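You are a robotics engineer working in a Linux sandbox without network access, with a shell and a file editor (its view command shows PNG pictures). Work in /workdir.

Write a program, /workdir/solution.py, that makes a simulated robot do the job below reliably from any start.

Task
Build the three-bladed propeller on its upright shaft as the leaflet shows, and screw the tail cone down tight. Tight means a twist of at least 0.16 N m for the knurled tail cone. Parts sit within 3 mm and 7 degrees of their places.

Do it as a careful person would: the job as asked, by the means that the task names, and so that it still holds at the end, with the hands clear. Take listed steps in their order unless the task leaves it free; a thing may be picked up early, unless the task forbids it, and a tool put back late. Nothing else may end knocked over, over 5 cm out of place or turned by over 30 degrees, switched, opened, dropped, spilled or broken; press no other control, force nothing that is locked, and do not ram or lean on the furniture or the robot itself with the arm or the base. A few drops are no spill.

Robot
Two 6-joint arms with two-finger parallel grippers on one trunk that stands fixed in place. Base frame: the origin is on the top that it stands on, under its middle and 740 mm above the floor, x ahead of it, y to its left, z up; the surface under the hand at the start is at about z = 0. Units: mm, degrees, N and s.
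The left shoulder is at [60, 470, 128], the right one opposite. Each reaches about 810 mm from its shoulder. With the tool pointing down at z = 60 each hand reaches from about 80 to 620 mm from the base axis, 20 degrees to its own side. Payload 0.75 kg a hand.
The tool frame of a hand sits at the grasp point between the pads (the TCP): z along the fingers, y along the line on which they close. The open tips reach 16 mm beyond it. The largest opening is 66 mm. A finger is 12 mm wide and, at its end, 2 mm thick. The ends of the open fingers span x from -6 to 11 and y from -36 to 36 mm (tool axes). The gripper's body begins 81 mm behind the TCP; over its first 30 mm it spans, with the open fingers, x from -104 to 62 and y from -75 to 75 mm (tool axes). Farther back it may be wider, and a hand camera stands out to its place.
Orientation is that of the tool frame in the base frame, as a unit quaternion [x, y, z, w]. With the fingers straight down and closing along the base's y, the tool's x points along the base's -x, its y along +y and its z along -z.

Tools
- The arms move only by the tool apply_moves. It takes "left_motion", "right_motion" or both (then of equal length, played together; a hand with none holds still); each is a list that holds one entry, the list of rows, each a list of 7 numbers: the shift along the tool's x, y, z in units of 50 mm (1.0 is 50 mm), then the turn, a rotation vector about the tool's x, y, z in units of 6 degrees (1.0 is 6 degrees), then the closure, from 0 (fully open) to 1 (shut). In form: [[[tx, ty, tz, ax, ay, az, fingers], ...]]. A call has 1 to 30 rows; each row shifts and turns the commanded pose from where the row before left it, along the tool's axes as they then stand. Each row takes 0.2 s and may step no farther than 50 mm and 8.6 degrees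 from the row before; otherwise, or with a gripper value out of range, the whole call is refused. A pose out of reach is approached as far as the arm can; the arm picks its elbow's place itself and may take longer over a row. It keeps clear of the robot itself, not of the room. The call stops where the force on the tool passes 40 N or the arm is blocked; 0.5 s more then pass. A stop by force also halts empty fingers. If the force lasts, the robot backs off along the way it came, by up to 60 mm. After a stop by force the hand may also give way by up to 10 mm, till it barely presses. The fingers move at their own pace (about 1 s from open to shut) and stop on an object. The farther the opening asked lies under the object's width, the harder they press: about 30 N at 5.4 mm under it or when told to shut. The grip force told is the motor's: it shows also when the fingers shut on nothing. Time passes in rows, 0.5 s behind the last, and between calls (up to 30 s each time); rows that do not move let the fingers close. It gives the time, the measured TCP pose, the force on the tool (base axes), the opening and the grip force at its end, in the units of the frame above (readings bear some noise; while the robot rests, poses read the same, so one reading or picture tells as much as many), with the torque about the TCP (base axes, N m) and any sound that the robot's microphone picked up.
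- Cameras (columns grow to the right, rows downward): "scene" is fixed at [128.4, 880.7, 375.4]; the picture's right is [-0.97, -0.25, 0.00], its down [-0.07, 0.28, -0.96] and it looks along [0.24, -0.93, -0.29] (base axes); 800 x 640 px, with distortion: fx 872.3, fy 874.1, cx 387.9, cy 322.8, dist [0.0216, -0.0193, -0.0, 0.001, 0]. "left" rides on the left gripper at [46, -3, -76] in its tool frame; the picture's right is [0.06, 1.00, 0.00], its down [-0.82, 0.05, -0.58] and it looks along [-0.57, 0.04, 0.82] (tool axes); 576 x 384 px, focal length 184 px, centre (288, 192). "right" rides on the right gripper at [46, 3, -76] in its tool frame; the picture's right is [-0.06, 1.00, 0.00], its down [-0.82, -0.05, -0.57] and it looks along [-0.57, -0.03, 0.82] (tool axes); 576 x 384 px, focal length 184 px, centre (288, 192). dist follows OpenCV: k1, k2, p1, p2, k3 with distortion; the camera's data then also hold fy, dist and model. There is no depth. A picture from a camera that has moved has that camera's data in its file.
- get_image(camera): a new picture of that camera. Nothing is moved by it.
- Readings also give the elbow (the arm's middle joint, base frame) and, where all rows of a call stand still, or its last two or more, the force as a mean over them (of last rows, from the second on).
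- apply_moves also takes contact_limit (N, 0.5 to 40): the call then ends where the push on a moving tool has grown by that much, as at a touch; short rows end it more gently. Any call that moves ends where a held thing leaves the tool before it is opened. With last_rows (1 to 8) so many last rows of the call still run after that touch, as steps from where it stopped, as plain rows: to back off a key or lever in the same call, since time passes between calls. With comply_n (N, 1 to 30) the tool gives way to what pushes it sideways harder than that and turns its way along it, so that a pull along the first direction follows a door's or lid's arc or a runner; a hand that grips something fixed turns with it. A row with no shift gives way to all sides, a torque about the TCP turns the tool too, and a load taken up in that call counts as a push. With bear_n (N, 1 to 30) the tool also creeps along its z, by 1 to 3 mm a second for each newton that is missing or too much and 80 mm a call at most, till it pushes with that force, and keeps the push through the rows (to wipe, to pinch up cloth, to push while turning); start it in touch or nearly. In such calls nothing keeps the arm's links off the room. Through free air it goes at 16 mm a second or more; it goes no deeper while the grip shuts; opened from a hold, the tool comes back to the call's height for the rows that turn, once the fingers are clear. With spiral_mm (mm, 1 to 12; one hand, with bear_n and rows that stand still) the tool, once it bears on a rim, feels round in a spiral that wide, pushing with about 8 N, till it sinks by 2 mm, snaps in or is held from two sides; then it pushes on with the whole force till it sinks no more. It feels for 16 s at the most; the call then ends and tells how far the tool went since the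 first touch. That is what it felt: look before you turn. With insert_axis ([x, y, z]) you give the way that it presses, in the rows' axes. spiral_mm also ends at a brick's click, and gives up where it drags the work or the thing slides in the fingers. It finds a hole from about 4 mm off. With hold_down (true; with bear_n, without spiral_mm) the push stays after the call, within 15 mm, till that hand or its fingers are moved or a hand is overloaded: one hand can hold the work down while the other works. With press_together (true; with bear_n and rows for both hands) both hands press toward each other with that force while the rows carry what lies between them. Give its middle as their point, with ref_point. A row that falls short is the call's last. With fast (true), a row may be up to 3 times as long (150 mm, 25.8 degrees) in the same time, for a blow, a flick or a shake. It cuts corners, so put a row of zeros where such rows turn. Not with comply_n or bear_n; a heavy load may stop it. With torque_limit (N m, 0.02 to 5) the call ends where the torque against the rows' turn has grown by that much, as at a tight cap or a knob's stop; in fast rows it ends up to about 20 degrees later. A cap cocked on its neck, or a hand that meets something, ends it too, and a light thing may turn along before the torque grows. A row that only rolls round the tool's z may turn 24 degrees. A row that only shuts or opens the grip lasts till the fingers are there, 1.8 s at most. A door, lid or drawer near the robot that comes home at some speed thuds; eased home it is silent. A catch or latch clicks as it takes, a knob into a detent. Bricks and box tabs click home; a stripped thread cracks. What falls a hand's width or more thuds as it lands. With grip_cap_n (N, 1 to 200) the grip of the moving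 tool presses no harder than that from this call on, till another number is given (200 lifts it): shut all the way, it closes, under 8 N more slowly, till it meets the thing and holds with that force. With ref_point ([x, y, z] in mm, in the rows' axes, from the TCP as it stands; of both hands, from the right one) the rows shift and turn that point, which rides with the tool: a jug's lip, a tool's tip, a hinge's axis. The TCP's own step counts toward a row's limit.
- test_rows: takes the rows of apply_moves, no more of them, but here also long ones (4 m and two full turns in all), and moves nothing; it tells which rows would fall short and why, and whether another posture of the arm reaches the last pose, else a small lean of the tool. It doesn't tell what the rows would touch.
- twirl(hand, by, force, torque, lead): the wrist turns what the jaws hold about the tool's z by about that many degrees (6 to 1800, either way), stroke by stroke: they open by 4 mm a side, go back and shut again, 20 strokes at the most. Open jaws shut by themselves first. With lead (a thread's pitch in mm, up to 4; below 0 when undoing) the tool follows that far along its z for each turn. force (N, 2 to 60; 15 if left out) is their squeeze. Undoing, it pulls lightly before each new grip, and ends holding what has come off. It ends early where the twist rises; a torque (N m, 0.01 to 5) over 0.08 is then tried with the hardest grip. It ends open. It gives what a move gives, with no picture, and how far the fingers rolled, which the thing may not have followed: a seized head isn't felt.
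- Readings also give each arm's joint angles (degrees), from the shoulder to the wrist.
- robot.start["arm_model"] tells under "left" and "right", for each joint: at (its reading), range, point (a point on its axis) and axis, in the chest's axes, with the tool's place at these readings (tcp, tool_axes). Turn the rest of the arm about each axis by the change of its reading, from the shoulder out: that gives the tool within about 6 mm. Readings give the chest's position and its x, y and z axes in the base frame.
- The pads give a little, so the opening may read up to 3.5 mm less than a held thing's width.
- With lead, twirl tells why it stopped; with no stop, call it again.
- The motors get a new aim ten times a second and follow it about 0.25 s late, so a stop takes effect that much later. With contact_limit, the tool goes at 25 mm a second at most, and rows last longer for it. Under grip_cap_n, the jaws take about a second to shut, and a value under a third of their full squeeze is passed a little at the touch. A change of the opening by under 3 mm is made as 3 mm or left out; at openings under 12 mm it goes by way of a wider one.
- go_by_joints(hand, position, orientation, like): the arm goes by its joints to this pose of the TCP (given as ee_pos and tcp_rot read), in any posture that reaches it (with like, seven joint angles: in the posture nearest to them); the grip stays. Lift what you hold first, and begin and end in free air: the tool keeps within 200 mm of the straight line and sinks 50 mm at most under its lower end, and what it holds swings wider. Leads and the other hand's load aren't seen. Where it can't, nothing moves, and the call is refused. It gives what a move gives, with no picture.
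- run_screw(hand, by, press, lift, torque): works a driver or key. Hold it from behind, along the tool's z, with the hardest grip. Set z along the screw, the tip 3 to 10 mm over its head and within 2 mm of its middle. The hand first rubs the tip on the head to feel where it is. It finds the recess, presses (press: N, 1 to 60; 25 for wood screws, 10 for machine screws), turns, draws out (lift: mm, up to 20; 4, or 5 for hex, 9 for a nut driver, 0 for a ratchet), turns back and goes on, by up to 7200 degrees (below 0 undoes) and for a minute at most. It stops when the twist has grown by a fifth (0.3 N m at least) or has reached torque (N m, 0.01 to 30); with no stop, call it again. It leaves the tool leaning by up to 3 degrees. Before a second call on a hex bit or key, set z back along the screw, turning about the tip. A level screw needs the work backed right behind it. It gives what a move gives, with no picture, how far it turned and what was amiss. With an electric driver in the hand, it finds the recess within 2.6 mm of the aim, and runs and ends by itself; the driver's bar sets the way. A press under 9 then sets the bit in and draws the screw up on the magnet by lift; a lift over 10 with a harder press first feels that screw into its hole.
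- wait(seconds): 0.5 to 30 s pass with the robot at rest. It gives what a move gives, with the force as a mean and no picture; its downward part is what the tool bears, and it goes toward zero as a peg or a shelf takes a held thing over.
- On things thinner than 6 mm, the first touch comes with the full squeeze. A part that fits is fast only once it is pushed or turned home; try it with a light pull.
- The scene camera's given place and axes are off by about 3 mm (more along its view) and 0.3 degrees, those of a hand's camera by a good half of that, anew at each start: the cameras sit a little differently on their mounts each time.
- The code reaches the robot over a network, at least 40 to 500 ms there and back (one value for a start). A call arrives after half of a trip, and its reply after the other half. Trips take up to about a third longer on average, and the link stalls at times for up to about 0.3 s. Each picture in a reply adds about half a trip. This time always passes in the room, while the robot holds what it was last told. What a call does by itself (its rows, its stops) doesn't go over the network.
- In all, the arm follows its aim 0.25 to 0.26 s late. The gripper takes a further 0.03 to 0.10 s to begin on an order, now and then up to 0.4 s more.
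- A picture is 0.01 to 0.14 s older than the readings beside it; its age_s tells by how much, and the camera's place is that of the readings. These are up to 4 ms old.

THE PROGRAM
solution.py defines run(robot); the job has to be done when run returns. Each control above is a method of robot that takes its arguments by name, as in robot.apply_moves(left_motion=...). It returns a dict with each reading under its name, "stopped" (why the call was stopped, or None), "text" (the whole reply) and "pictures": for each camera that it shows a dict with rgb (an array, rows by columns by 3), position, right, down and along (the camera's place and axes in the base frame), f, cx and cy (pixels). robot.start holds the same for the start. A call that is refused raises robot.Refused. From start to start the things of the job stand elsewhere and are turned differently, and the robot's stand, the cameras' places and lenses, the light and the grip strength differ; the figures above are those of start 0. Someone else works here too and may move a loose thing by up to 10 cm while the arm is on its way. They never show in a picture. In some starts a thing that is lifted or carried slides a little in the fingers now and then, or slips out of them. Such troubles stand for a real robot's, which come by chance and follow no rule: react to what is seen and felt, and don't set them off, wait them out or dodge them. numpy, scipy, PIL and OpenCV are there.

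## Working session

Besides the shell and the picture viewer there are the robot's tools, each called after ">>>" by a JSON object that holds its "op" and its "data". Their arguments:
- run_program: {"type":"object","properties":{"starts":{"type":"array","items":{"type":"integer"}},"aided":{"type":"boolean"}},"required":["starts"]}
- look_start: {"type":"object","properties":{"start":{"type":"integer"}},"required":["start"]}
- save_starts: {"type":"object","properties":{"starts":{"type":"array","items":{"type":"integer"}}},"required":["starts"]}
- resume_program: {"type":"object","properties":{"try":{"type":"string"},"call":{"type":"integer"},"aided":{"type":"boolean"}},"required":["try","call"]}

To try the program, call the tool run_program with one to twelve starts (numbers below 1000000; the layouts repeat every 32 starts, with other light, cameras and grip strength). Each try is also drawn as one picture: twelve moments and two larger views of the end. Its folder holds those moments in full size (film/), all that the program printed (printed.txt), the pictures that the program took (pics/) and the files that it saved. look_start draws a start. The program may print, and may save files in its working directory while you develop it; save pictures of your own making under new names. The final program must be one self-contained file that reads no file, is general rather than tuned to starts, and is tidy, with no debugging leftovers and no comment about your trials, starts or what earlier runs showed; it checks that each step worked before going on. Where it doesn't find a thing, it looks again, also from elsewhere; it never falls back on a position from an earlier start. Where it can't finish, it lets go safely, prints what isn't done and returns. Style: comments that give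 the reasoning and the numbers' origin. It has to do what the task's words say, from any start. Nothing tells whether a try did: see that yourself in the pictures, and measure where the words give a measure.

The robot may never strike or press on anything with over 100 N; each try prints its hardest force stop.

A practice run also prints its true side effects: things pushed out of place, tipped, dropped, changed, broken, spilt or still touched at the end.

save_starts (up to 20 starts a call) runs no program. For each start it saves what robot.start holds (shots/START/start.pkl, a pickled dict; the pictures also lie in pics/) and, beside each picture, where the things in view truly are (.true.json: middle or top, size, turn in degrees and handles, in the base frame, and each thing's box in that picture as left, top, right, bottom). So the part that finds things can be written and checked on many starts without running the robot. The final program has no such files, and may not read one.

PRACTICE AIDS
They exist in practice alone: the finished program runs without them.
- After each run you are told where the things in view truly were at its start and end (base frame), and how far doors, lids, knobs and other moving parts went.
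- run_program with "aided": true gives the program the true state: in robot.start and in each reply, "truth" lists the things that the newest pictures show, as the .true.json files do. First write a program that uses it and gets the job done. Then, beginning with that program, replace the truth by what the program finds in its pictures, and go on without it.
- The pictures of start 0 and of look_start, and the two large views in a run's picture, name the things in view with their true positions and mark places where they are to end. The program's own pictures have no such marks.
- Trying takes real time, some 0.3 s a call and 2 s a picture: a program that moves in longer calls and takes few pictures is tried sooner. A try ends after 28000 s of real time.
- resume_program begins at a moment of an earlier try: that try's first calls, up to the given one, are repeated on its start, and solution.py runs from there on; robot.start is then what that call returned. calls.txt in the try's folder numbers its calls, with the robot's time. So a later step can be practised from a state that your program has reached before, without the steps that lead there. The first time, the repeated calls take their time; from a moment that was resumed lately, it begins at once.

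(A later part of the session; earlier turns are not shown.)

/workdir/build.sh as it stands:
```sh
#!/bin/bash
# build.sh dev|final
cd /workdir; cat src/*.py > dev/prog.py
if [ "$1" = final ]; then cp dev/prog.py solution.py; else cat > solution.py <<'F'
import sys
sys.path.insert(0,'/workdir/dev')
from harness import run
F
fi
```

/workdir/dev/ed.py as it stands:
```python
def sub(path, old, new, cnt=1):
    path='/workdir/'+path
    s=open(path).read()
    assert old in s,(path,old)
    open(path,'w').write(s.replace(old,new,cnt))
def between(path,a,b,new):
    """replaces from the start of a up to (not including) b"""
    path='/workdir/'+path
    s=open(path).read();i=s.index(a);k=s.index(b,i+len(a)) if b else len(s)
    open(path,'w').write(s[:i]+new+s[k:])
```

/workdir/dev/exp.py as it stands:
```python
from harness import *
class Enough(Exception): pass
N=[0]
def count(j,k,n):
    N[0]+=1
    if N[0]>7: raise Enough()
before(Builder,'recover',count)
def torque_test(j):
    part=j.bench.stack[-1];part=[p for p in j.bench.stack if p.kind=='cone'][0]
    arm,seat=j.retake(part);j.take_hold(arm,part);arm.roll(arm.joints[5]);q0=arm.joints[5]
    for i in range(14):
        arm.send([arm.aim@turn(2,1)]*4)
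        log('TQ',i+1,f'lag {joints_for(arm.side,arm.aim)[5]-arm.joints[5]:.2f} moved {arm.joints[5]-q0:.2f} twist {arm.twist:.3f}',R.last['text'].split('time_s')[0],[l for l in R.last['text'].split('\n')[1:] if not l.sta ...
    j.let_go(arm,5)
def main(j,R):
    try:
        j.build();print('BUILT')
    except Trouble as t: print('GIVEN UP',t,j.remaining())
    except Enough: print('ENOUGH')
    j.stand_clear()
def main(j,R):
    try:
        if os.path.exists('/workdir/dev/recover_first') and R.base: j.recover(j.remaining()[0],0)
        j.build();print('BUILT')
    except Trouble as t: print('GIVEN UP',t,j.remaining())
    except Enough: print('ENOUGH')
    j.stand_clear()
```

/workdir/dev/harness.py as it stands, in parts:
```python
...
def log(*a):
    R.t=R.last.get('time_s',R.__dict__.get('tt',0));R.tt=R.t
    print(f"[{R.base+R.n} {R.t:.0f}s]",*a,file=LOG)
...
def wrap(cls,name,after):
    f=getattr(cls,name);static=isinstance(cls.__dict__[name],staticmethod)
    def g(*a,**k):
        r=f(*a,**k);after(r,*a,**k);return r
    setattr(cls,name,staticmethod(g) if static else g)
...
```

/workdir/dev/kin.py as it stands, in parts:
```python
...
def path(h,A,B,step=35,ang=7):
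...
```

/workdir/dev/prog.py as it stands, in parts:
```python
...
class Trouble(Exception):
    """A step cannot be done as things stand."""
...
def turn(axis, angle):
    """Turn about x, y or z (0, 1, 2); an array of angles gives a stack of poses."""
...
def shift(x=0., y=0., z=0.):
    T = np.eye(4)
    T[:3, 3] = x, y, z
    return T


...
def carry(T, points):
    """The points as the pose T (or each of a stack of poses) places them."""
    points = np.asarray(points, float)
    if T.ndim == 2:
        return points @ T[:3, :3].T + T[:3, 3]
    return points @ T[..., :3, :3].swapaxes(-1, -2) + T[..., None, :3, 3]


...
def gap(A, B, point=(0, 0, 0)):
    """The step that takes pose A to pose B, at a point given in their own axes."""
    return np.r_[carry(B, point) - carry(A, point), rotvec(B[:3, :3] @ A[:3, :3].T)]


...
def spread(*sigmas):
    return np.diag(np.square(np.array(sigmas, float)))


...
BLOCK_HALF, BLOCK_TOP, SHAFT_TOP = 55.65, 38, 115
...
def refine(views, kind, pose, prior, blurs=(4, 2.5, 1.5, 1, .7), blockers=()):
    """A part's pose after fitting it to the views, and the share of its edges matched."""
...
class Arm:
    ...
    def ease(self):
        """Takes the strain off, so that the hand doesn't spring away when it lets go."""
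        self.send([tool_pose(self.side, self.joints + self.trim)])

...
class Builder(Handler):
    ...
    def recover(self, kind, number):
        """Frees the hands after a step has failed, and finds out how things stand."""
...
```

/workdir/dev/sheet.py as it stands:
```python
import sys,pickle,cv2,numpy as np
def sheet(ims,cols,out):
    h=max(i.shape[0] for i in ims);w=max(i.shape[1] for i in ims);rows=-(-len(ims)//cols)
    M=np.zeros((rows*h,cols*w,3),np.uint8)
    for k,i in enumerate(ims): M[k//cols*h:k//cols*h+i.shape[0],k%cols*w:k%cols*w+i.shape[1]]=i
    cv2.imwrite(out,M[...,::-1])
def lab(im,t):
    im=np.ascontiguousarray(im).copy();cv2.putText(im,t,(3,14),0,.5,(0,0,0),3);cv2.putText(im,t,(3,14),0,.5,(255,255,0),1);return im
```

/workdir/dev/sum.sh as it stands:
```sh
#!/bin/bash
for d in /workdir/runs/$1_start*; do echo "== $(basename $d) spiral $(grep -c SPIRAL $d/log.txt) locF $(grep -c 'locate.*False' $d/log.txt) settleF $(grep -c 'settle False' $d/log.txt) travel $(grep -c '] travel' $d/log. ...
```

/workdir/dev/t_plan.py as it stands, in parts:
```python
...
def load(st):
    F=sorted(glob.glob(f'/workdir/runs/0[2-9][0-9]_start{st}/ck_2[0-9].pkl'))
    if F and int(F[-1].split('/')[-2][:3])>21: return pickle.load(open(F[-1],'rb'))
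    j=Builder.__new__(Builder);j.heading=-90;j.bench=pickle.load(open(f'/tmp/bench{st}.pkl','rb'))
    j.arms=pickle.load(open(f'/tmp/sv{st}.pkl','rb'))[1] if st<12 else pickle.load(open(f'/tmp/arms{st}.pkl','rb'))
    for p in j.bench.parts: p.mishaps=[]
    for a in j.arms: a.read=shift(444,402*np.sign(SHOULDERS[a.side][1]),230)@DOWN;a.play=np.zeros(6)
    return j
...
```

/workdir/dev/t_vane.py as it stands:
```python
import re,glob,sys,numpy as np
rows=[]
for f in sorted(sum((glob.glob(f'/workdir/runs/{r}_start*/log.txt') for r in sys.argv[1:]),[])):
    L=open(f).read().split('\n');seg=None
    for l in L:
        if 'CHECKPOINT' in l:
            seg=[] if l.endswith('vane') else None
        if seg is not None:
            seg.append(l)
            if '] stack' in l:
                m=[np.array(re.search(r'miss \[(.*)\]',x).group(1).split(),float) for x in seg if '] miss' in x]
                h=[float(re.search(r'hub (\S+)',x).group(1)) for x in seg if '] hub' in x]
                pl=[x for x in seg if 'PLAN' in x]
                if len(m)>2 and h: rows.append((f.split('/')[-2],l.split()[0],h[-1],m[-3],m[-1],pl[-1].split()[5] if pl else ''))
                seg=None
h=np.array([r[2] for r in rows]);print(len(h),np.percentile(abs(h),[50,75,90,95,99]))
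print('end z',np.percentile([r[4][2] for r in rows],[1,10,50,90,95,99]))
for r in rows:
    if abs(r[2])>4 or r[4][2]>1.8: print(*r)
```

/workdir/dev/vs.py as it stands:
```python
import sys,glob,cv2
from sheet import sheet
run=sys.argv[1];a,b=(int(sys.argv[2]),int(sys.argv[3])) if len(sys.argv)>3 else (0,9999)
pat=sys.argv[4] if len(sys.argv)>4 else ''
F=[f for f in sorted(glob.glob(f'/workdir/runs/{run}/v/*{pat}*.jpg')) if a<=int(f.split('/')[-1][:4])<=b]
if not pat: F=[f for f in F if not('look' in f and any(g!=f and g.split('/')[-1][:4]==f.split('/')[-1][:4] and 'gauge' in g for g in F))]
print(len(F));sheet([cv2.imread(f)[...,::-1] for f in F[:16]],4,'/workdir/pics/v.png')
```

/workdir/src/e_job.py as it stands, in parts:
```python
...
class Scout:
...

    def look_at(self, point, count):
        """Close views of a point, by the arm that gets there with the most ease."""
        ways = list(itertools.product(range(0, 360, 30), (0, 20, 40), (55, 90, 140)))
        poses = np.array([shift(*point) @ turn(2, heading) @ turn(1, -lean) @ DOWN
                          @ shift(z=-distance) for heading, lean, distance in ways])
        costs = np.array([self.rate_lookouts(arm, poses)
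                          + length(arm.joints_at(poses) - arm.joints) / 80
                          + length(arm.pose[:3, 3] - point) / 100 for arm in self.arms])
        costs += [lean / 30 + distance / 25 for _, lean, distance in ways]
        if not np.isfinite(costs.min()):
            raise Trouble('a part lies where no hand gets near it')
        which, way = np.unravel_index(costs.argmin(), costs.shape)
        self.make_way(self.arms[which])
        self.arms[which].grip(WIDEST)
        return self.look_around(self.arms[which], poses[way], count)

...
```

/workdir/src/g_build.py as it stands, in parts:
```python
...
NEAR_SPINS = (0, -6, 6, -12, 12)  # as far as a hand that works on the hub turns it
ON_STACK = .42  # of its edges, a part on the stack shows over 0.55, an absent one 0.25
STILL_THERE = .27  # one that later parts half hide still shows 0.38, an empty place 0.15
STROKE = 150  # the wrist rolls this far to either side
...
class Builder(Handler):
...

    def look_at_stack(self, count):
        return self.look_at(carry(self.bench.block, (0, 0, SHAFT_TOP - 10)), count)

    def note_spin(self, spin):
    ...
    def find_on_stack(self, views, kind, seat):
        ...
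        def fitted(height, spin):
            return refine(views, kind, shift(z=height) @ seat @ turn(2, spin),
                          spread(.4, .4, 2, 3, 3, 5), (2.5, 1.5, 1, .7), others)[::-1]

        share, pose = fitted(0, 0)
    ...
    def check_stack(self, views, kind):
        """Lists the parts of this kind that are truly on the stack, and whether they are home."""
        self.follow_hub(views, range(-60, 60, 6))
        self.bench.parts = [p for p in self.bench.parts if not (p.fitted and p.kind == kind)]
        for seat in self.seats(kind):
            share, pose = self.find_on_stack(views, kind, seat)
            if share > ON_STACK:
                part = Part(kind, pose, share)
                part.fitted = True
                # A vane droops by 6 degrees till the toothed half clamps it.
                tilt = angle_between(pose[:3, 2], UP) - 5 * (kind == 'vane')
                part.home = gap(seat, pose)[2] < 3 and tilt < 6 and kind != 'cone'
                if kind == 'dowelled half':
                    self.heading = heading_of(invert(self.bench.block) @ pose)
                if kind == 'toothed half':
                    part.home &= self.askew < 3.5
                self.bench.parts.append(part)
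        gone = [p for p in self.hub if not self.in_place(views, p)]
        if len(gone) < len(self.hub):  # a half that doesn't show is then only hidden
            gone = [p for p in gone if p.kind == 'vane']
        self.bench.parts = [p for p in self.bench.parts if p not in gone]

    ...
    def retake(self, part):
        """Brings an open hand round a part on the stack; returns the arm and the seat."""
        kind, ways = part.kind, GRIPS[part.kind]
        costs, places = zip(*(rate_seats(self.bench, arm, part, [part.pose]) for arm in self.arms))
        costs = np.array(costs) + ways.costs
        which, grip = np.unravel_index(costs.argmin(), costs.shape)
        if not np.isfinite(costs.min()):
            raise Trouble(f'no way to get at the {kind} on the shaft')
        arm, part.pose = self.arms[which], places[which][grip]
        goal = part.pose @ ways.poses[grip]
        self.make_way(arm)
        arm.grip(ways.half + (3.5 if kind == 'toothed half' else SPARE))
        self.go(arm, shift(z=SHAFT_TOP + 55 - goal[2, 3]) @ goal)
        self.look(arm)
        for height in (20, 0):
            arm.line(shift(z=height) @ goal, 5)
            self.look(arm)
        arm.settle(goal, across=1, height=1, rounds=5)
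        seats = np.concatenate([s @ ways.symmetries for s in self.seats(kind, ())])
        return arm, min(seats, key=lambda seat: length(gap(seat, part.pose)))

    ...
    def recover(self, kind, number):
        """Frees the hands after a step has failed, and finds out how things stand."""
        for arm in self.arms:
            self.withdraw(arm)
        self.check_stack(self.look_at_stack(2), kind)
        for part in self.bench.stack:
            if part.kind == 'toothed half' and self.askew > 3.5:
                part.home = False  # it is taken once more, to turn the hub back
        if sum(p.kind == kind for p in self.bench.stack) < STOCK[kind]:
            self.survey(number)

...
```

View /workdir/pics/v.png

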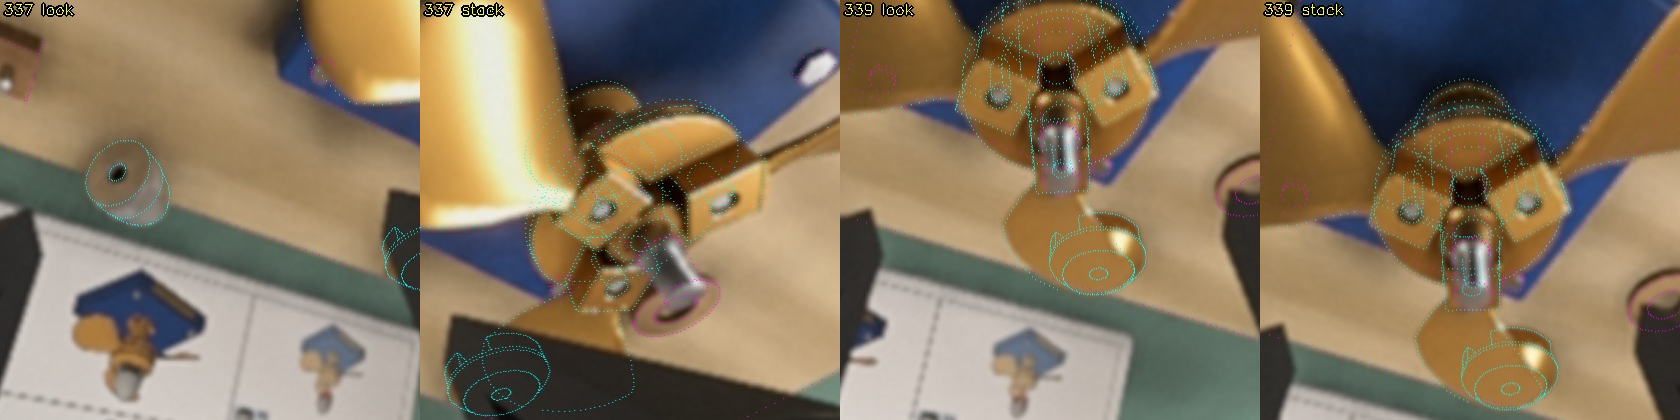

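```bash
cd /workdir; grep -E "on_stack (toothed half|vane|dowelled half) 0\.(2[89]|3|4)" runs/0{27,28,29,31,33,34,36}_start*/log.txt | cut -c6-130
```

```text
028_start11/log.txt:[333 473s] on_stack toothed half 0.36 [-1.6 -0.8 -6.6 -0.8  9.   0.1]
029_start39/log.txt:[301 418s] on_stack toothed half 0.35 [-0.8  0.4 -2.5  0.4  2.3 -0.6]
031_start65/log.txt:[276 429s] on_stack vane 0.49 [-0.2  0.5  0.6  2.   3.8 -0.4]
031_start65/log.txt:[665 1062s] on_stack dowelled half 0.49 [  0.5  -0.8  14.6  -2.1   0.1 -19.9]
031_start70/log.txt:[405 773s] on_stack toothed half 0.33 [ 0.6 -0.5 -0.7 -0.2  1.3  0.3]
031_start74/log.txt:[330 459s] on_stack toothed half 0.38 [-0.8  0.3 -8.7  2.4  3.1  0.1]
033_start83/log.txt:[722 1241s] on_stack toothed half 0.40 [ 0.7 -2.6 -0.5  2.2  6.4 -1.9]
033_start83/log.txt:[730 1241s] on_stack vane 0.38 [ 1.2 -1.  -0.9 -1.4 -2.3 -1.7]
033_start83/log.txt:[770 1336s] on_stack vane 0.31 [-3.7 -1.   1.8 -1.5 -3.   5.6]
033_start83/log.txt:[810 1429s] on_stack vane 0.33 [-2.8 -0.8  4.   1.6 -2.2  5.3]
033_start83/log.txt:[810 1429s] on_stack vane 0.28 [ 0.2 -0.1  6.1 -1.8  5.  -3.1]
033_start83/log.txt:[810 1429s] on_stack vane 0.34 [ 2.7 -1.2 -1.8  4.2  3.   2.2]
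033_start83/log.txt:[853 1429s] on_stack dowelled half 0.28 [ 2.8 -3.5 17.2 -1.4 -3.   9.1]
033_start85/log.txt:[293 471s] on_stack vane 0.29 [-0.4  0.4 -1.3  5.2  1.6 -1.8]
033_start86/log.txt:[396 593s] on_stack toothed half 0.36 [-0.6  1.1 -6.8  5.8  1.   1.6]
034_start91/log.txt:[263 439s] on_stack vane 0.48 [ 0.   0.1  0.7 -2.8  0.7  0.6]
034_start97/log.txt:[339 588s] on_stack vane 0.44 [-0.3  0.2  1.5  2.1  3.6  0.9]
034_start97/log.txt:[371 639s] on_stack toothed half 0.41 [ -0.2  -1.7  -6.4 -10.2   3.7  -1.7]
036_start102/log.txt:[417 718s] on_stack vane 0.47 [-0.2 -0.1  2.8  4.9 -4.6 -4.3]
036_start107/log.txt:[195 353s] on_stack vane 0.47 [-0.2  0.3  0.9 -1.   5.  -1.2]
036_start109/log.txt:[242 382s] on_stack vane 0.28 [ 0.   0.4  5.2  0.3 -0.5 -1.1]
036_start109/log.txt:[250 382s] on_stack vane 0.30 [-0.4  0.4  5.4  1.1 -0.3 -2.3]
036_start109/log.txt:[329 532s] on_stack vane 0.30 [-0.3  0.8  6.3  3.6  1.  -2.7]
036_start109/log.txt:[337 532s] on_stack vane 0.35 [ 0.4  0.7  5.  -0.7 -1.  -2.6]
036_start109/log.txt:[380 532s] on_stack vane 0.33 [ 0.3  0.6  4.4 -0.4  1.1 -1.7]
036_start109/log.txt:[420 532s] on_stack vane 0.31 [-0.3  1.1  5.3  3.6  2.2 -3.6]
036_start109/log.txt:[459 532s] on_stack vane 0.35 [-0.2  1.3  5.9  3.  -3.6 -5.8]
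036_start109/log.txt:[493 532s] on_stack vane 0.33 [ 0.2  1.2  5.5  4.  -2.2 -3.7]
036_start109/log.txt:[527 532s] on_stack vane 0.34 [-0.1  1.4  6.   3.8 -1.3 -4.5]
```

```bash
cd /workdir; cat > /tmp/e.py <<'E'
import sys;sys.path.insert(0,'/workdir/dev')
from ed import *
sub('src/g_build.py','''ON_STACK = .42  # of its edges, a part on the stack shows over 0.55, an absent one 0.25
''','''ON_STACK = .36  # of its edges, a part on the stack shows over 0.43, an absent one under 0.3
''')
sub('src/g_build.py','''            return refine(views, kind, shift(z=height) @ seat @ turn(2, spin),
                          spread(.4, .4, 2, 3, 3, 5), (2.5, 1.5, 1, .7), others)[::-1]
''','''            pose, share = refine(views, kind, shift(z=height) @ seat @ turn(2, spin),
                                 spread(.4, .4, 2, 3, 3, 5), (2.5, 1.5, 1, .7), others)
            return share * (gap(seat, pose)[2] > -3), pose  # nothing sits under its seat
''')
sub('src/g_build.py','''            if share > ON_STACK:
''','''            if share > ON_STACK + .08 * (kind == 'toothed half'):  # the roots lend it edges
''')
sub('src/g_build.py','''    def look_at_stack(self, count):
        return self.look_at(carry(self.bench.block, (0, 0, SHAFT_TOP - 10)), count)
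''','''    def look_at_stack(self, count, side=None):
        return self.look_at(carry(self.bench.block, (0, 0, SHAFT_TOP - 10)), count, side)
''')
sub('src/g_build.py','''        self.check_stack(self.look_at_stack(2), kind)
''','''        # If that is needed again, the shaft may have hidden something.
        self.check_stack(self.look_at_stack(2, 150 * number if number else None), kind)
''')
sub('src/e_job.py','''    def look_at(self, point, count):
        """Close views of a point, by the arm that gets there with the most ease."""
''','''    def look_at(self, point, count, side=None):
        """Close views of a point, by the arm that gets there with the most ease. side is
        the heading that the hand should then have, if it can."""
''')
sub('src/e_job.py','''        if not np.isfinite(costs.min()):
            raise Trouble('a part lies where no hand gets near it')
''','''        if side is not None:
            costs += [abs((heading - side + 180) % 360 - 180) / 15 for heading, _, _ in ways]
        if not np.isfinite(costs.min()):
            raise Trouble('a part lies where no hand gets near it')
''')
E
python3 /tmp/e.py; ./build.sh dev; cd dev; export OMP_NUM_THREADS=1 OPENBLAS_NUM_THREADS=1; python3 t_swing.py 036_ 034_; echo "036_start109 329" > resume.txt; cat > exp_bak.py < exp.py; sed -i 's/j.recover(j.remaining()\[0\],0)/j.recover(j.remaining()[0],int(open("\/workdir\/dev\/recover_first").read() or 0))/' exp.py; echo 1 > recover_first
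```

```text
0 75 [0.13  0.14  0.21  0.256 0.68 ]
1 147 [0.43 0.57 0.7  0.76 0.79]
034_start91 263 True 0.49 [-0.1  0.6  0.5 -0.2  2.6  1.5]
034_start97 339 True 0.43 [-0.1  0.3  1.2  1.6  3.1  1.8]
036_start101 237 True 0.55 [-0.6  0.1  1.   3.8 -2.  -0.8]
036_start102 352 True 0.67 [ 0.9  0.   4.   5.   0.3 -2.7]
036_start102 417 True 0.68 [ 0.7  0.4  5.  -2.9 -4.8 -7.8]
036_start106 281 True 0.69 [ 0.6 -0.2  3.9 -4.2 -3.6  1.9]
036_start107 195 True 0.47 [-0.2  0.3  0.9 -1.   5.  -1.2]
036_start109 242 False 0.56 [  0.1  -0.3   4.9  -4.1   2.1 -12.5]
036_start109 329 False 0.68 [  0.6  -0.1   3.9  -4.5   1.7 -12.6]
```

>>> {"op": "resume_program", "data": {"try": "036_start109", "call": 329}}

```text
start 109: the program ran to its end; ended at 967 s after 247 calls; force stops 0; side effects: none; picture: runs/037_start109/film.png
truly, at the start (base frame, mm): flanged stern bearing middle [304.0, 338.0, 26.0], turned -63.0 degrees; red thrust washer middle [270.0, 280.0, 22.0], turned -90.0 degrees; dowelled hub half middle [430.0, 166.0, 23.0], turned 6.0 degrees; propeller vane middle [221.0, 104.0, 16.0], turned -96.0 degrees; propeller vane middle [332.0, -132.0, 18.0], turned 83.0 degrees; propeller vane middle [431.0, 63.0, 18.0], turned 177.0 degrees; toothed hub half middle [443.0, 294.0, 22.0], turned -161.0 degrees; knurled tail cone middle [377.0, 308.0, 26.0], turned 90.0 degrees; blue shaft block middle [320.0, 75.0, 64.0], turned -90.0 degrees; propeller board middle [345.0, 75.0, 18.0], turned -90.0 degrees; propeller leaflet middle [611.0, 86.0, 133.0], turned -94.0 degrees; yellow duster middle [329.0, 556.0, 13.0], its own corners [[216.0, 480.0, 1.0], [433.0, 486.0, 1.0], [429.0, 641.0, 1.0], [228.0, 640.0, 1.0]], 40% lying open
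truly, at the end (base frame, mm): flanged stern bearing middle [321.0, 75.0, 52.0], turned -92.0 degrees; red thrust washer middle [321.0, 75.0, 68.0], turned -110.0 degrees; dowelled hub half middle [320.0, 75.0, 81.0], turned 30.0 degrees; propeller vane middle [320.0, 28.0, 85.0], turned -90.0 degrees; propeller vane middle [361.0, 98.0, 85.0], turned 29.0 degrees; propeller vane middle [280.0, 99.0, 85.0], turned 150.0 degrees; toothed hub half middle [321.0, 75.0, 92.0], turned 149.0 degrees; knurled tail cone middle [321.0, 75.0, 122.0], turned -117.0 degrees; yellow duster middle [329.0, 556.0, 13.0], its own corners [[216.0, 480.0, 1.0], [433.0, 486.0, 1.0], [429.0, 641.0, 1.0], [228.0, 640.0, 1.0]], 40% lying open; propeller leaflet middle [611.0, 86.0, 133.0], turned -94.0 degrees; blue shaft block middle [321.0, 75.0, 64.0], turned -90.0 degrees; propeller board middle [345.0, 75.0, 18.0], turned -90.0 degrees
BUILT
```

```bash
cd /workdir; head -50 runs/037_start109/log.txt | cut -c1-150; rm dev/recover_first; echo "036_start109 181" > dev/resume.txt; python3 dev/vs.py 037_start109 329 345 stack
```

```text
[329 545s] RECOVER vane 1
[329 545s] CHECKPOINT 329 recover
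[338 545s] hub -0.3 -> -78.4
[338 545s] on_stack vane 0.73 [ 0.1  0.2  0.1  2.8 -0.5 -0.2]
[338 545s] on_stack vane 0.72 [  0.2   0.3   4.   -4.8   1.8 -12.3]
[338 545s] on_stack vane 0.67 [ 0.3  0.1  0.6 -2.2 -3.   1.4]
[338 545s] stack [('vane', True), ('vane', False), ('vane', True)]
[338 545s] CHECKPOINT 338 vane
[338 545s] RETAKE vane
[352 589s] grip left 0 -> 7.8 21.8
[353 591s] miss [ 0.7 -0.7 -0.2 -0.4 -0.4 -0.2]
[354 591s] gauge 0.57 [ 4.   0.1 14.6] [0. 0. 0.]
[354 591s] miss [ 0.2 -0.2  1.  -0.3  0.8 -0.1]
[362 591s] hub -1.1 -> -79.5
[362 591s] on_stack vane 0.73 [ 0.1  0.2  0.8  4.1 -0.4  0.1]
[362 591s] on_stack vane 0.64 [-0.2  0.2  0.8 -1.1  3.6  0.5]
[362 591s] on_stack vane 0.73 [ 0.3 -0.   0.7 -1.7 -3.3  0.3]
[362 591s] stack [('vane', True), ('vane', True), ('vane', True)]
[362 591s] CHECKPOINT 362 toothed half
[363 591s] === PLAN toothed half left cost 0.6 at [443. 297.  12.] lean 1 grip 0
[371 591s] sight toothed half 1.16 [443.1 297.1  12.5] tilt 0.4 xhead -41.5 zhead -24
[372 591s] === PLAN toothed half left cost 0.2 at [443. 297.  13.] lean 0 grip 0
[381 630s] settle False [ 1.3 -0.5  1.2  0.1  0.2  0.1]
[383 632s] grip left 0 -> 25.95 22.1
[385 632s] gauge 0.69 [ 2.9 -0.2 19.1] [0. 0. 0.]
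[385 632s] picked True lean 0 grip 1
[385 632s] start_on
[388 632s] gauge 0.66 [ 2.9  0.  18.9] [-0.8 -0.   1.9]
[392 632s] gauge 0.68 [ 3.1 -0.2 21.3] [-0.2  0.7  1.5]
[392 632s] hub 0.1 -> -79.4
[392 632s] miss [ 0.5  0.2 25.9 -0.3  0.7  0.4]
[393 649s] miss [ 0.4  0.3 25.1 -0.3  0.6  0.4]
[394 650s] miss [ 0.1  0.5 22.8  0.1  1.   0.4]
[395 652s] miss [ 0.2  0.8 19.   0.5  1.2  0.4]
[396 653s] miss [ 0.   0.8 16.6  0.7  1.3  0.4]
[397 653s] gauge 0.71 [ 2.9 -0.  21.6] [-0.9  0.3 -0. ]
[397 653s] miss [ 0.3  1.  16.5  1.3  0.7  2. ]
[398 656s] miss [ 0.  -0.3  3.7 -0.3 -0.1  0.1]
[399 656s] gauge 0.69 [ 3.  -0.1 21.3] [-0.8  1.   1. ]
[399 656s] miss [ 0.3 -0.2  4.2 -0.2  0.6 -0.9]
[400 659s] miss [ 0.4 -0.1  1.2 -0.3 -0.1 -0.2]
[401 659s] gauge 0.68 [ 2.8 -0.1 21.4] [-0.6  0.8  0.6]
[401 659s] miss [ 0.4  0.1  1.3 -0.6 -0.3  0.3]
[402 659s] hub -1.3 -> -80.7
[404 659s] hub 1.6 -> -88.4
[406 659s] hub -0.0 -> -90.0
[414 659s] hub -0.6 -> -90.6
[414 659s] on_stack toothed half 0.65 [ 0.1 -0.1  0.6 -0.3  0.8 -2.7]
[414 659s] stack [('toot', True)]
[414 659s] CHECKPOINT 414 cone
3
```

View /workdir/pics/v.png

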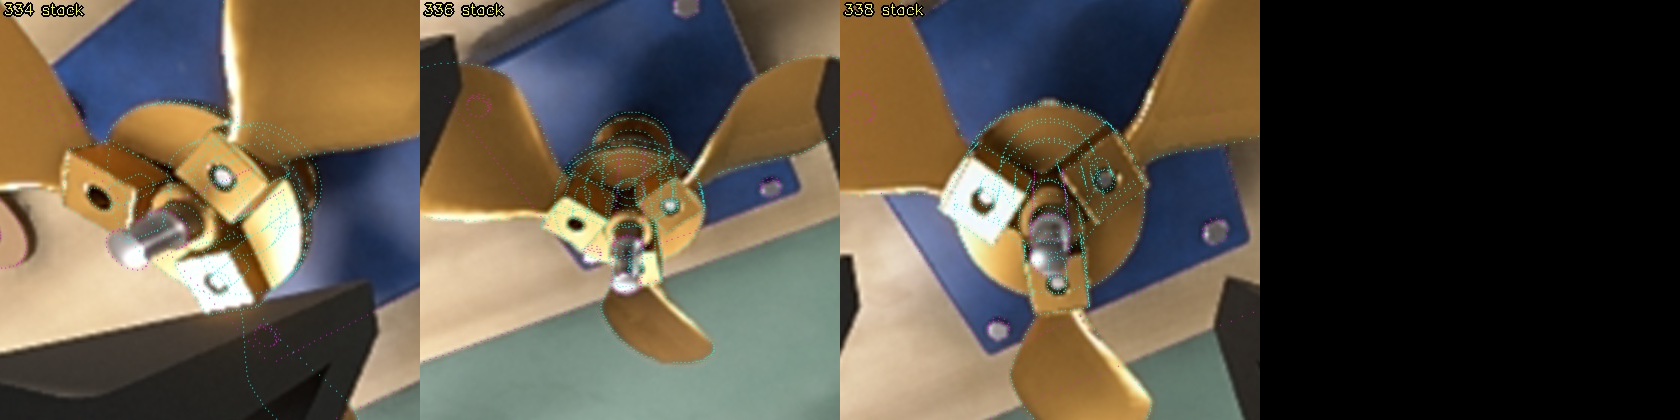

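```bash
cd /workdir; cat > dev/margins.py <<'E'
import re,glob,sys,numpy as np,collections
S=collections.defaultdict(list)
for f in sorted(sum((glob.glob(f'/workdir/runs/{r}_start*/log.txt') for r in sys.argv[1:]),[])):
    kind=None;run=f.split('/')[-2]
    for l in open(f):
        n=l.split()[0][1:] if l.strip() else ''
        if m:=re.search(r'CHECKPOINT \d+ (.*)',l): kind=m.group(1)
        if m:=re.search(r'\] sight (\D+) (\S+)',l): S['sight '+m.group(1)].append((float(m.group(2)),run,n))
        if m:=re.search(r'\] gauge (\S+)',l): S['gauge '+kind].append((float(m.group(1)),run,n))
        if m:=re.search(r'\] cone (\S+) score (\S+)',l): S['find cone'].append((float(m.group(2)),run,n))
        if m:=re.search(r'\] snug (\S+)',l): S['snug'].append((float(m.group(1)),run,n))
        if m:=re.search(r'\]     (\D+) (\d\S+) \[',l): S['stock '+m.group(1)].append((float(m.group(2)),run,n))
for k in sorted(S):
    v=sorted(S[k]);print(f'{k:22s} n={len(v):4d} med {v[len(v)//2][0]:.2f} low',' '.join(f'{a:.2f}({b[:3]}/{b[9:]}@{c})' for a,b,c in v[:5]))
E
python3 dev/margins.py 034 036; grep -n "CONVINCING =" -A3 src/*.py; cat src/d_plan.py
```

```text
find cone              n= 207 med 0.63 low 0.54(036/107@400) 0.54(036/107@432) 0.55(034/90@413) 0.55(034/90@429) 0.55(034/90@448)
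gauge bearing          n= 154 med 0.73 low 0.59(036/102@42) 0.60(034/91@42) 0.61(036/109@42) 0.63(036/101@59) 0.64(036/101@45)
gauge cone             n= 169 med 0.61 low 0.38(036/101@371) 0.38(036/103@371) 0.39(034/92@532) 0.40(034/93@502) 0.41(034/93@390)
gauge dowelled half    n= 150 med 0.58 low 0.47(034/95@149) 0.47(036/101@144) 0.48(036/101@128) 0.48(036/101@130) 0.48(036/101@136)
gauge toothed half     n= 153 med 0.69 low 0.42(036/105@297) 0.46(036/111@311) 0.50(036/100@412) 0.51(036/100@425) 0.53(036/103@313)
gauge vane             n= 387 med 0.68 low 0.17(034/96@207) 0.25(034/91@253) 0.27(036/109@228) 0.28(034/91@255) 0.30(034/94@362)
gauge washer           n= 146 med 0.72 low 0.59(036/103@85) 0.60(034/92@101) 0.60(036/103@82) 0.61(036/101@100) 0.61(036/101@89)
sight bearing          n=  27 med 1.08 low 0.71(034/90@32) 0.83(034/92@32) 0.89(034/91@32) 0.91(034/94@32) 0.92(036/104@32)
sight cone             n=  60 med 0.73 low 0.42(034/95@421) 0.45(036/102@530) 0.47(034/94@573) 0.48(036/103@361) 0.48(036/110@458)
sight dowelled half    n=  26 med 0.98 low 0.84(036/106@113) 0.87(036/101@113) 0.91(034/95@119) 0.91(036/104@109) 0.93(034/90@113)
sight toothed half     n=  26 med 1.11 low 0.99(034/95@342) 1.02(034/99@302) 1.03(036/106@310) 1.04(034/87@327) 1.04(036/107@291)
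sight vane             n=  83 med 1.12 low 0.87(034/87@249) 0.87(034/97@185) 0.89(036/111@205) 0.94(036/102@309) 0.96(034/99@204)
sight washer           n=  24 med 1.12 low 1.06(036/101@72) 1.06(036/108@72) 1.07(036/104@69) 1.08(034/95@75) 1.10(034/83@87)
snug                   n=  23 med 0.35 low 0.32(034/95@535) 0.32(034/97@623) 0.32(034/92@620) 0.32(036/108@496) 0.33(036/102@622)
stock bearing          n=  25 med 0.97 low 0.66(034/94@26) 0.70(034/97@26) 0.83(036/102@26) 0.85(036/107@26) 0.89(034/95@26)
stock cone             n=  46 med 0.70 low 0.46(034/83@401) 0.55(034/92@458) 0.61(034/95@332) 0.62(034/90@26) 0.62(036/103@26)
stock dowelled half    n=  27 med 1.00 low 0.65(036/106@26) 0.82(036/100@26) 0.83(036/102@160) 0.85(036/102@26) 0.86(036/101@26)
stock toothed half     n=  42 med 1.12 low 0.95(036/102@160) 0.95(036/102@26) 0.96(036/102@304) 0.98(036/103@26) 1.00(036/108@26)
stock vane             n=  92 med 1.07 low 0.43(036/109@405) 0.44(036/109@445) 0.76(036/109@362) 0.81(034/92@26) 0.85(036/102@160)
stock washer           n=  25 med 1.11 low 1.02(034/95@26) 1.02(036/107@26) 1.07(036/100@26) 1.07(036/102@26) 1.08(034/91@26)
src/b_vision.py:223:CONVINCING = {kind: .55 for kind in SHAPES} | {'cone': .3}
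src/b_vision.py-224-UP = np.array([0, 0, 1.])
src/b_vision.py-225-
src/b_vision.py-226-
# ---------------------------------------------------------------------------- planning

class Grips:
    """The ways to hold one kind of part, as tool poses in its axes.

    The fingertips reach one of the depths beyond the point at height z on the part's
    axis; the shallower ones hold less well. The hand spins about that axis, tilts about
    the closing line and may come from another side. half is half the width held. A part
    that the pads straighten as they shut can be approached askew by one of the slants.
    """

    def __init__(self, half, z, depths, spins, tilts, symmetries, sides=(0,), slants=(0,),
                 axis=TIP_MIDDLE):
        ways = list(itertools.product(depths, spins, tilts, sides))
        self.half, self.point, self.symmetries = half, (0, 0, z), symmetries
        self.poses = np.array([shift(z=z) @ turn(0, side) @ turn(2, spin) @ turn(1, tilt) @ DOWN
                               @ shift(-TIP_MIDDLE if tilt else -axis, 0, depth - TIP)
                               for depth, spin, tilt, side in ways])
        self.costs = np.array([.8 * (depths[0] - depth) for depth, *_ in ways])
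        self.approaches = np.concatenate([symmetries @ turn(0, slant) for slant in slants])
        self.approach_costs = np.repeat((np.array(slants) / 11) ** 2, len(symmetries))


ROUND, THIRDS = turn(2, np.arange(0, 360, 10)), turn(2, (0, 120, 240))
GRIPS = {
    'bearing': Grips(10.9, 18, (7, 3), (0,), range(-110, 111, 10), ROUND),
    'washer': Grips(16, 2, (6.5, 4, 1.5), (0,), range(-40, 41, 10), ROUND),
    'dowelled half': Grips(26, 7, (4.5,), range(0, 120, 10), range(-30, 31, 10), THIRDS),
    # Deeper fingers would land on the hub beside the root. From the side, the root can
    # only be taken to a better place.
    'vane': Grips(8, 0, (1.4, -2.2), (0, 180), range(-30, 31, 10), turn(0, (0, 180)),
                  sides=(0, 90), slants=(0, -12, 12, -24, 24)),
    # The fingers have to come down between the blades.
    'toothed half': Grips(26, 10, (6,), (2, 62), range(-30, 31, 10), THIRDS),
    # The cone is screwed on about the tool's z, so its axis has to lie there.
    'cone': Grips(16, 8.5, (6, 2.5), (0,), range(-130, 131, 10), ROUND, axis=.5),
}
GRIPS['vane'].costs += GRIPS['vane'].poses[:, 0, 0] > 0  # the blade would hide the hub
# How parts rest on a flat top when they don't stand.
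LYING = {'vane': turn(1, 9) @ turn(0, -16), 'bearing': turn(1, 103), 'cone': turn(1, 106)}
SPARE, NARROW = 6.5, 3  # the gap between an open finger and the part; where room is short
BACK_OFF = 45  # the hand pauses this far before a part, which its camera then sees well
DETOUR = 5  # the cost of setting a part down and taking it anew


def tightness(room):
    """The cost of having only this much room (mm) around the hand. The soft arm gives way
    to what it brushes, so that is left as a last resort."""
    return np.where(room > -2, 6 * ramp(room, 8, 1) ** 2 + 24 * ramp(room, 1, -2), np.inf)


def opening(bench, kind, pose, points):
    """The cost of getting the fingers round a part between these points, and the gap
    that they should leave on either side of it."""
    options = []
    for spare, cost in ((SPARE, 0), (NARROW, 2)):
        if not options or options[0][0] > cost:
            room = bench.elbowroom(pose, GRIPS[kind].half + spare, points)
            options.append((cost + tightness(room), spare))
    return min(options)


def rate(bench, arm, part, places, grips=None, rise=0, extras=0, seated=False):
    """For each grip, the least cost of holding the part at one of the places, and that
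    place. rise is how far the part has to come down to it; without, it is picked there."""
    ways = GRIPS[part.kind]
    grips = ways.poses if grips is None else grips
    poses = places[None] @ grips[:, None]
    lean = angle_between(poses[..., :3, 2], -UP)
    costs = np.where(lean < 62, (lean / 33) ** 2 + extras, np.inf)
    some = poses[np.isfinite(costs)]
    joints = arm.joints_at(some)
    away = arm.joints_at(shift(z=rise) @ some if rise else some @ shift(z=-BACK_OFF))
    strain = np.maximum(bench.strain(arm, joints), bench.strain(arm, away))
    strain[abs(joints - away).max(-1) > 40] = np.inf  # the wrist would flip on the way
    winding = abs(joints[:, 5] - arm.joints[5]) / 400  # tips the scales between equals
    costs[np.isfinite(costs)] += (strain + winding
                                  + tightness(bench.headroom(some, ways.half + SPARE)))
    points = bench.obstacles(but=[part, *(bench.stack if seated else ())])
    points = points[length(points - places[0, :3, 3]) < 260]
    best, chosen = np.full(len(grips), np.inf), np.zeros(len(grips), int)
    for i, row in enumerate(costs):
        for j in np.argsort(row):
            if row[j] >= best[i]:
                break
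            cost = row[j] + opening(bench, part.kind, poses[i, j], points)[0]
            if cost < best[i]:
                best[i], chosen[i] = cost, j
    return best, places[chosen]


def rate_seats(bench, arm, part, seats, grips=None):
    ways = GRIPS[part.kind]
    places = np.concatenate([seat @ ways.symmetries for seat in seats])
    rise = SHAFT_TOP + 12 - seats[0][2, 3]
    costs, places = rate(bench, arm, part, places, grips, rise, seated=True)
    if part.kind == 'cone':
        grips = ways.poses if grips is None else grips
        costs[angle_between(grips[:, :3, 2], -UP) > 9] = np.inf
    return costs, places


def rate_rest(bench, arm, part, rest, grips=None):
    """Rates setting the part down at a resting pose. Let go within 25 degrees of
    upright, the cone and the bearing right themselves: they topple only beyond 48. A
    vane that is let go on the edge of its blade falls flat."""
    symmetries = GRIPS[part.kind].symmetries
    axis, leans = 1, (0,)
    if part.kind in ('cone', 'bearing') and rest[2, 2] > .99:
        leans = (0, -8, 8, -16, 16, -24, 24)
    elif part.kind == 'vane':
        axis, leans = 0, (0, -20, 20, -40)
    places = np.concatenate([shift(z=16 * abs(np.sin(lean * DEG))) @ rest @ symmetries
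                             @ turn(axis, lean) for lean in leans])
    extras = np.repeat((np.array(leans) / 14) ** 2, len(symmetries))
    return rate(bench, arm, part, places, grips, 40, extras)


def free_spots(bench, part):
    """Two free spots that both arms reach, and one that is handy for each arm. Near the
    block they are best, as the camera finds its landmarks there."""
    grid = np.stack(np.mgrid[110:480:10, -300:301:10, 0:1], -1).reshape(-1, 3).astype(float)
    radius = 50 if part.kind == 'vane' else 32
    under = bench.ground(grid[:, None] + lathe([(radius, 0)], 12))
    room = np.minimum(KDTree(bench.obstacles([part], rims=False)[:, :2]).query(grid[:, :2])[0],
                      bench.before_leaflet(grid) - 60) - radius
    room[(np.ptp(under, axis=1) > 0) | (under[:, 0] > BOARD_TOP) | (room < 4)
         | (abs(grid[:, 1] - bench.board[1, 3]) > BOARD_Y[1])] = -np.inf
    reaches = [length((grid - at)[:, :2]) for at in SHOULDERS.values()]
    shared = np.maximum(np.max(reaches, 0) - 520, 0)
    remote = np.maximum(length(grid - bench.block[:3, 3]) - 140, 0)
    spots = []
    for stretch in (shared, shared, *(abs(reach - 430) for reach in reaches)):
        worth = np.minimum(room, 35) - stretch / 3 - remote / 4
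        if np.isfinite(worth.max()):
            spots.append(grid[worth.argmax()])
            room[length(grid - spots[-1]) < 60] = -np.inf
    if not spots:
        raise Trouble(f'there is no room to set the {part.kind} down')
    return spots


def resting_places(bench, part, attitudes=None):
    """Poses in which the part can be left; by default those in which it lies still."""
    if attitudes is None:
        attitudes = [np.eye(4)] * (part.kind != 'vane')
        if 'half' in part.kind:
            attitudes = turn(2, (0, 30, 60, 90))
        elif part.kind in LYING:
            attitudes += [turn(2, heading) @ LYING[part.kind] for heading in range(0, 360, 30)]
    return [bench.let_down(part.kind, shift(*spot - carry(A, part.shape.middle)) @ A)
            for spot in free_spots(bench, part) for A in attitudes]


class Plan:
    """An arm takes a part with a grip, which is the tool's pose in the part's axes."""

    def __init__(self, cost, arm, part, grip):
        self.cost, self.arm, self.part, self.grip = cost, arm, part, grip

    @property
    def goal(self):
        return self.part.pose @ self.grip


class Planner:
    """Finds the cheapest way of a part to a seat. Where no one grip does it all, the part
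    is handed to the other arm, turned or stood up by way of one or two rests."""

    def __init__(self, bench, arms, part, seats):
        self.bench, self.arms, self.part, self.seats = bench, arms, part, seats
        self.ways = GRIPS[part.kind]
        self.seating = np.array([rate_seats(bench, arm, part, seats)[0] for arm in arms])

    def picking(self, pose):
        """Per arm and grip: the cost of picking the part up, and the tool's pose for it."""
        costs, places = zip(*(rate(self.bench, arm, self.part, pose @ self.ways.approaches,
                                   extras=self.ways.approach_costs) for arm in self.arms))
        return np.array(costs) + self.ways.costs, np.array(places) @ self.ways.poses

    def detours(self):
        """The rests, the cost from each on, and per rest, arm and grip the cost by way of it."""
        rests = resting_places(self.bench, self.part)
        picks = np.array([self.picking(rest)[0] for rest in rests])
        puts = DETOUR + np.array([[rate_rest(self.bench, arm, self.part, rest)[0]
                                   for arm in self.arms] for rest in rests])
        onward = (picks + self.seating).min((1, 2))
        onward = np.minimum(onward, (picks + (puts + onward[:, None, None]).min(0)).min((1, 2)))
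        return rests, onward, puts + onward[:, None, None]

    def pick(self, arms):
        """The best way for one of these arms to take the part from where it lies."""
        first, goals = self.picking(self.part.pose)
        first[[arm not in arms for arm in self.arms]] = np.inf
        for arm, goal in self.part.mishaps:  # a way like one that has failed costs more
            which = self.arms.index(arm)
            apart = length(goals[which, :, :3, 1:3] - goal[:3, 1:3]).sum(1)
            first[which] += 4 * np.exp(-(apart / .4) ** 2)
        totals = first + self.seating
        if totals.min() > DETOUR + 2 and np.isfinite(first.min()):
            totals = np.minimum(totals, first + self.detours[2].min(0))
        which, grip = np.unravel_index(totals.argmin(), totals.shape)
        return Plan(totals.min(), self.arms[which], self.part,
                    invert(self.part.pose) @ goals[which, grip])

    def allowed_pick(self, arm):
        """The arm's best way that the robot allows, or None."""
        for _ in range(12):
            plan = self.pick([arm])
            if not np.isfinite(plan.cost):
                break
            if arm.allowed(plan.goal):
                return plan
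        return None

    def rest(self, arm):
        """Where the arm should leave the part that it holds; None if it can seat it."""
        grip = invert(self.part.in_hand)[None]
        seating = rate_seats(self.bench, arm, self.part, self.seats, grip)[0][0]
        if seating < DETOUR + 4:
            return None
        rests, onward, _ = self.detours
        costs = DETOUR + np.minimum(onward, 100) + [
            rate_rest(self.bench, arm, self.part, rest, grip)[0][0] for rest in rests]
        if seating <= costs.min() + 3 and np.isfinite(seating):
            return None
        if not np.isfinite(costs.min()):
            raise Trouble(f'no way to set the {self.part.kind} down')
        return rests[costs.argmin()]
```

```bash
cd /workdir; cat >> dev/harness.py <<'E'
wrap(Builder,'lower',lambda r,j,arm,seat,h:r or log('LOWER FAILED',arm.load.kind,h))
E
sed -i 's/TROUBLE|BARRED/TROUBLE|LOWER|BARRED/' dev/sum.sh; ./build.sh dev
```

```text
(no output)
```

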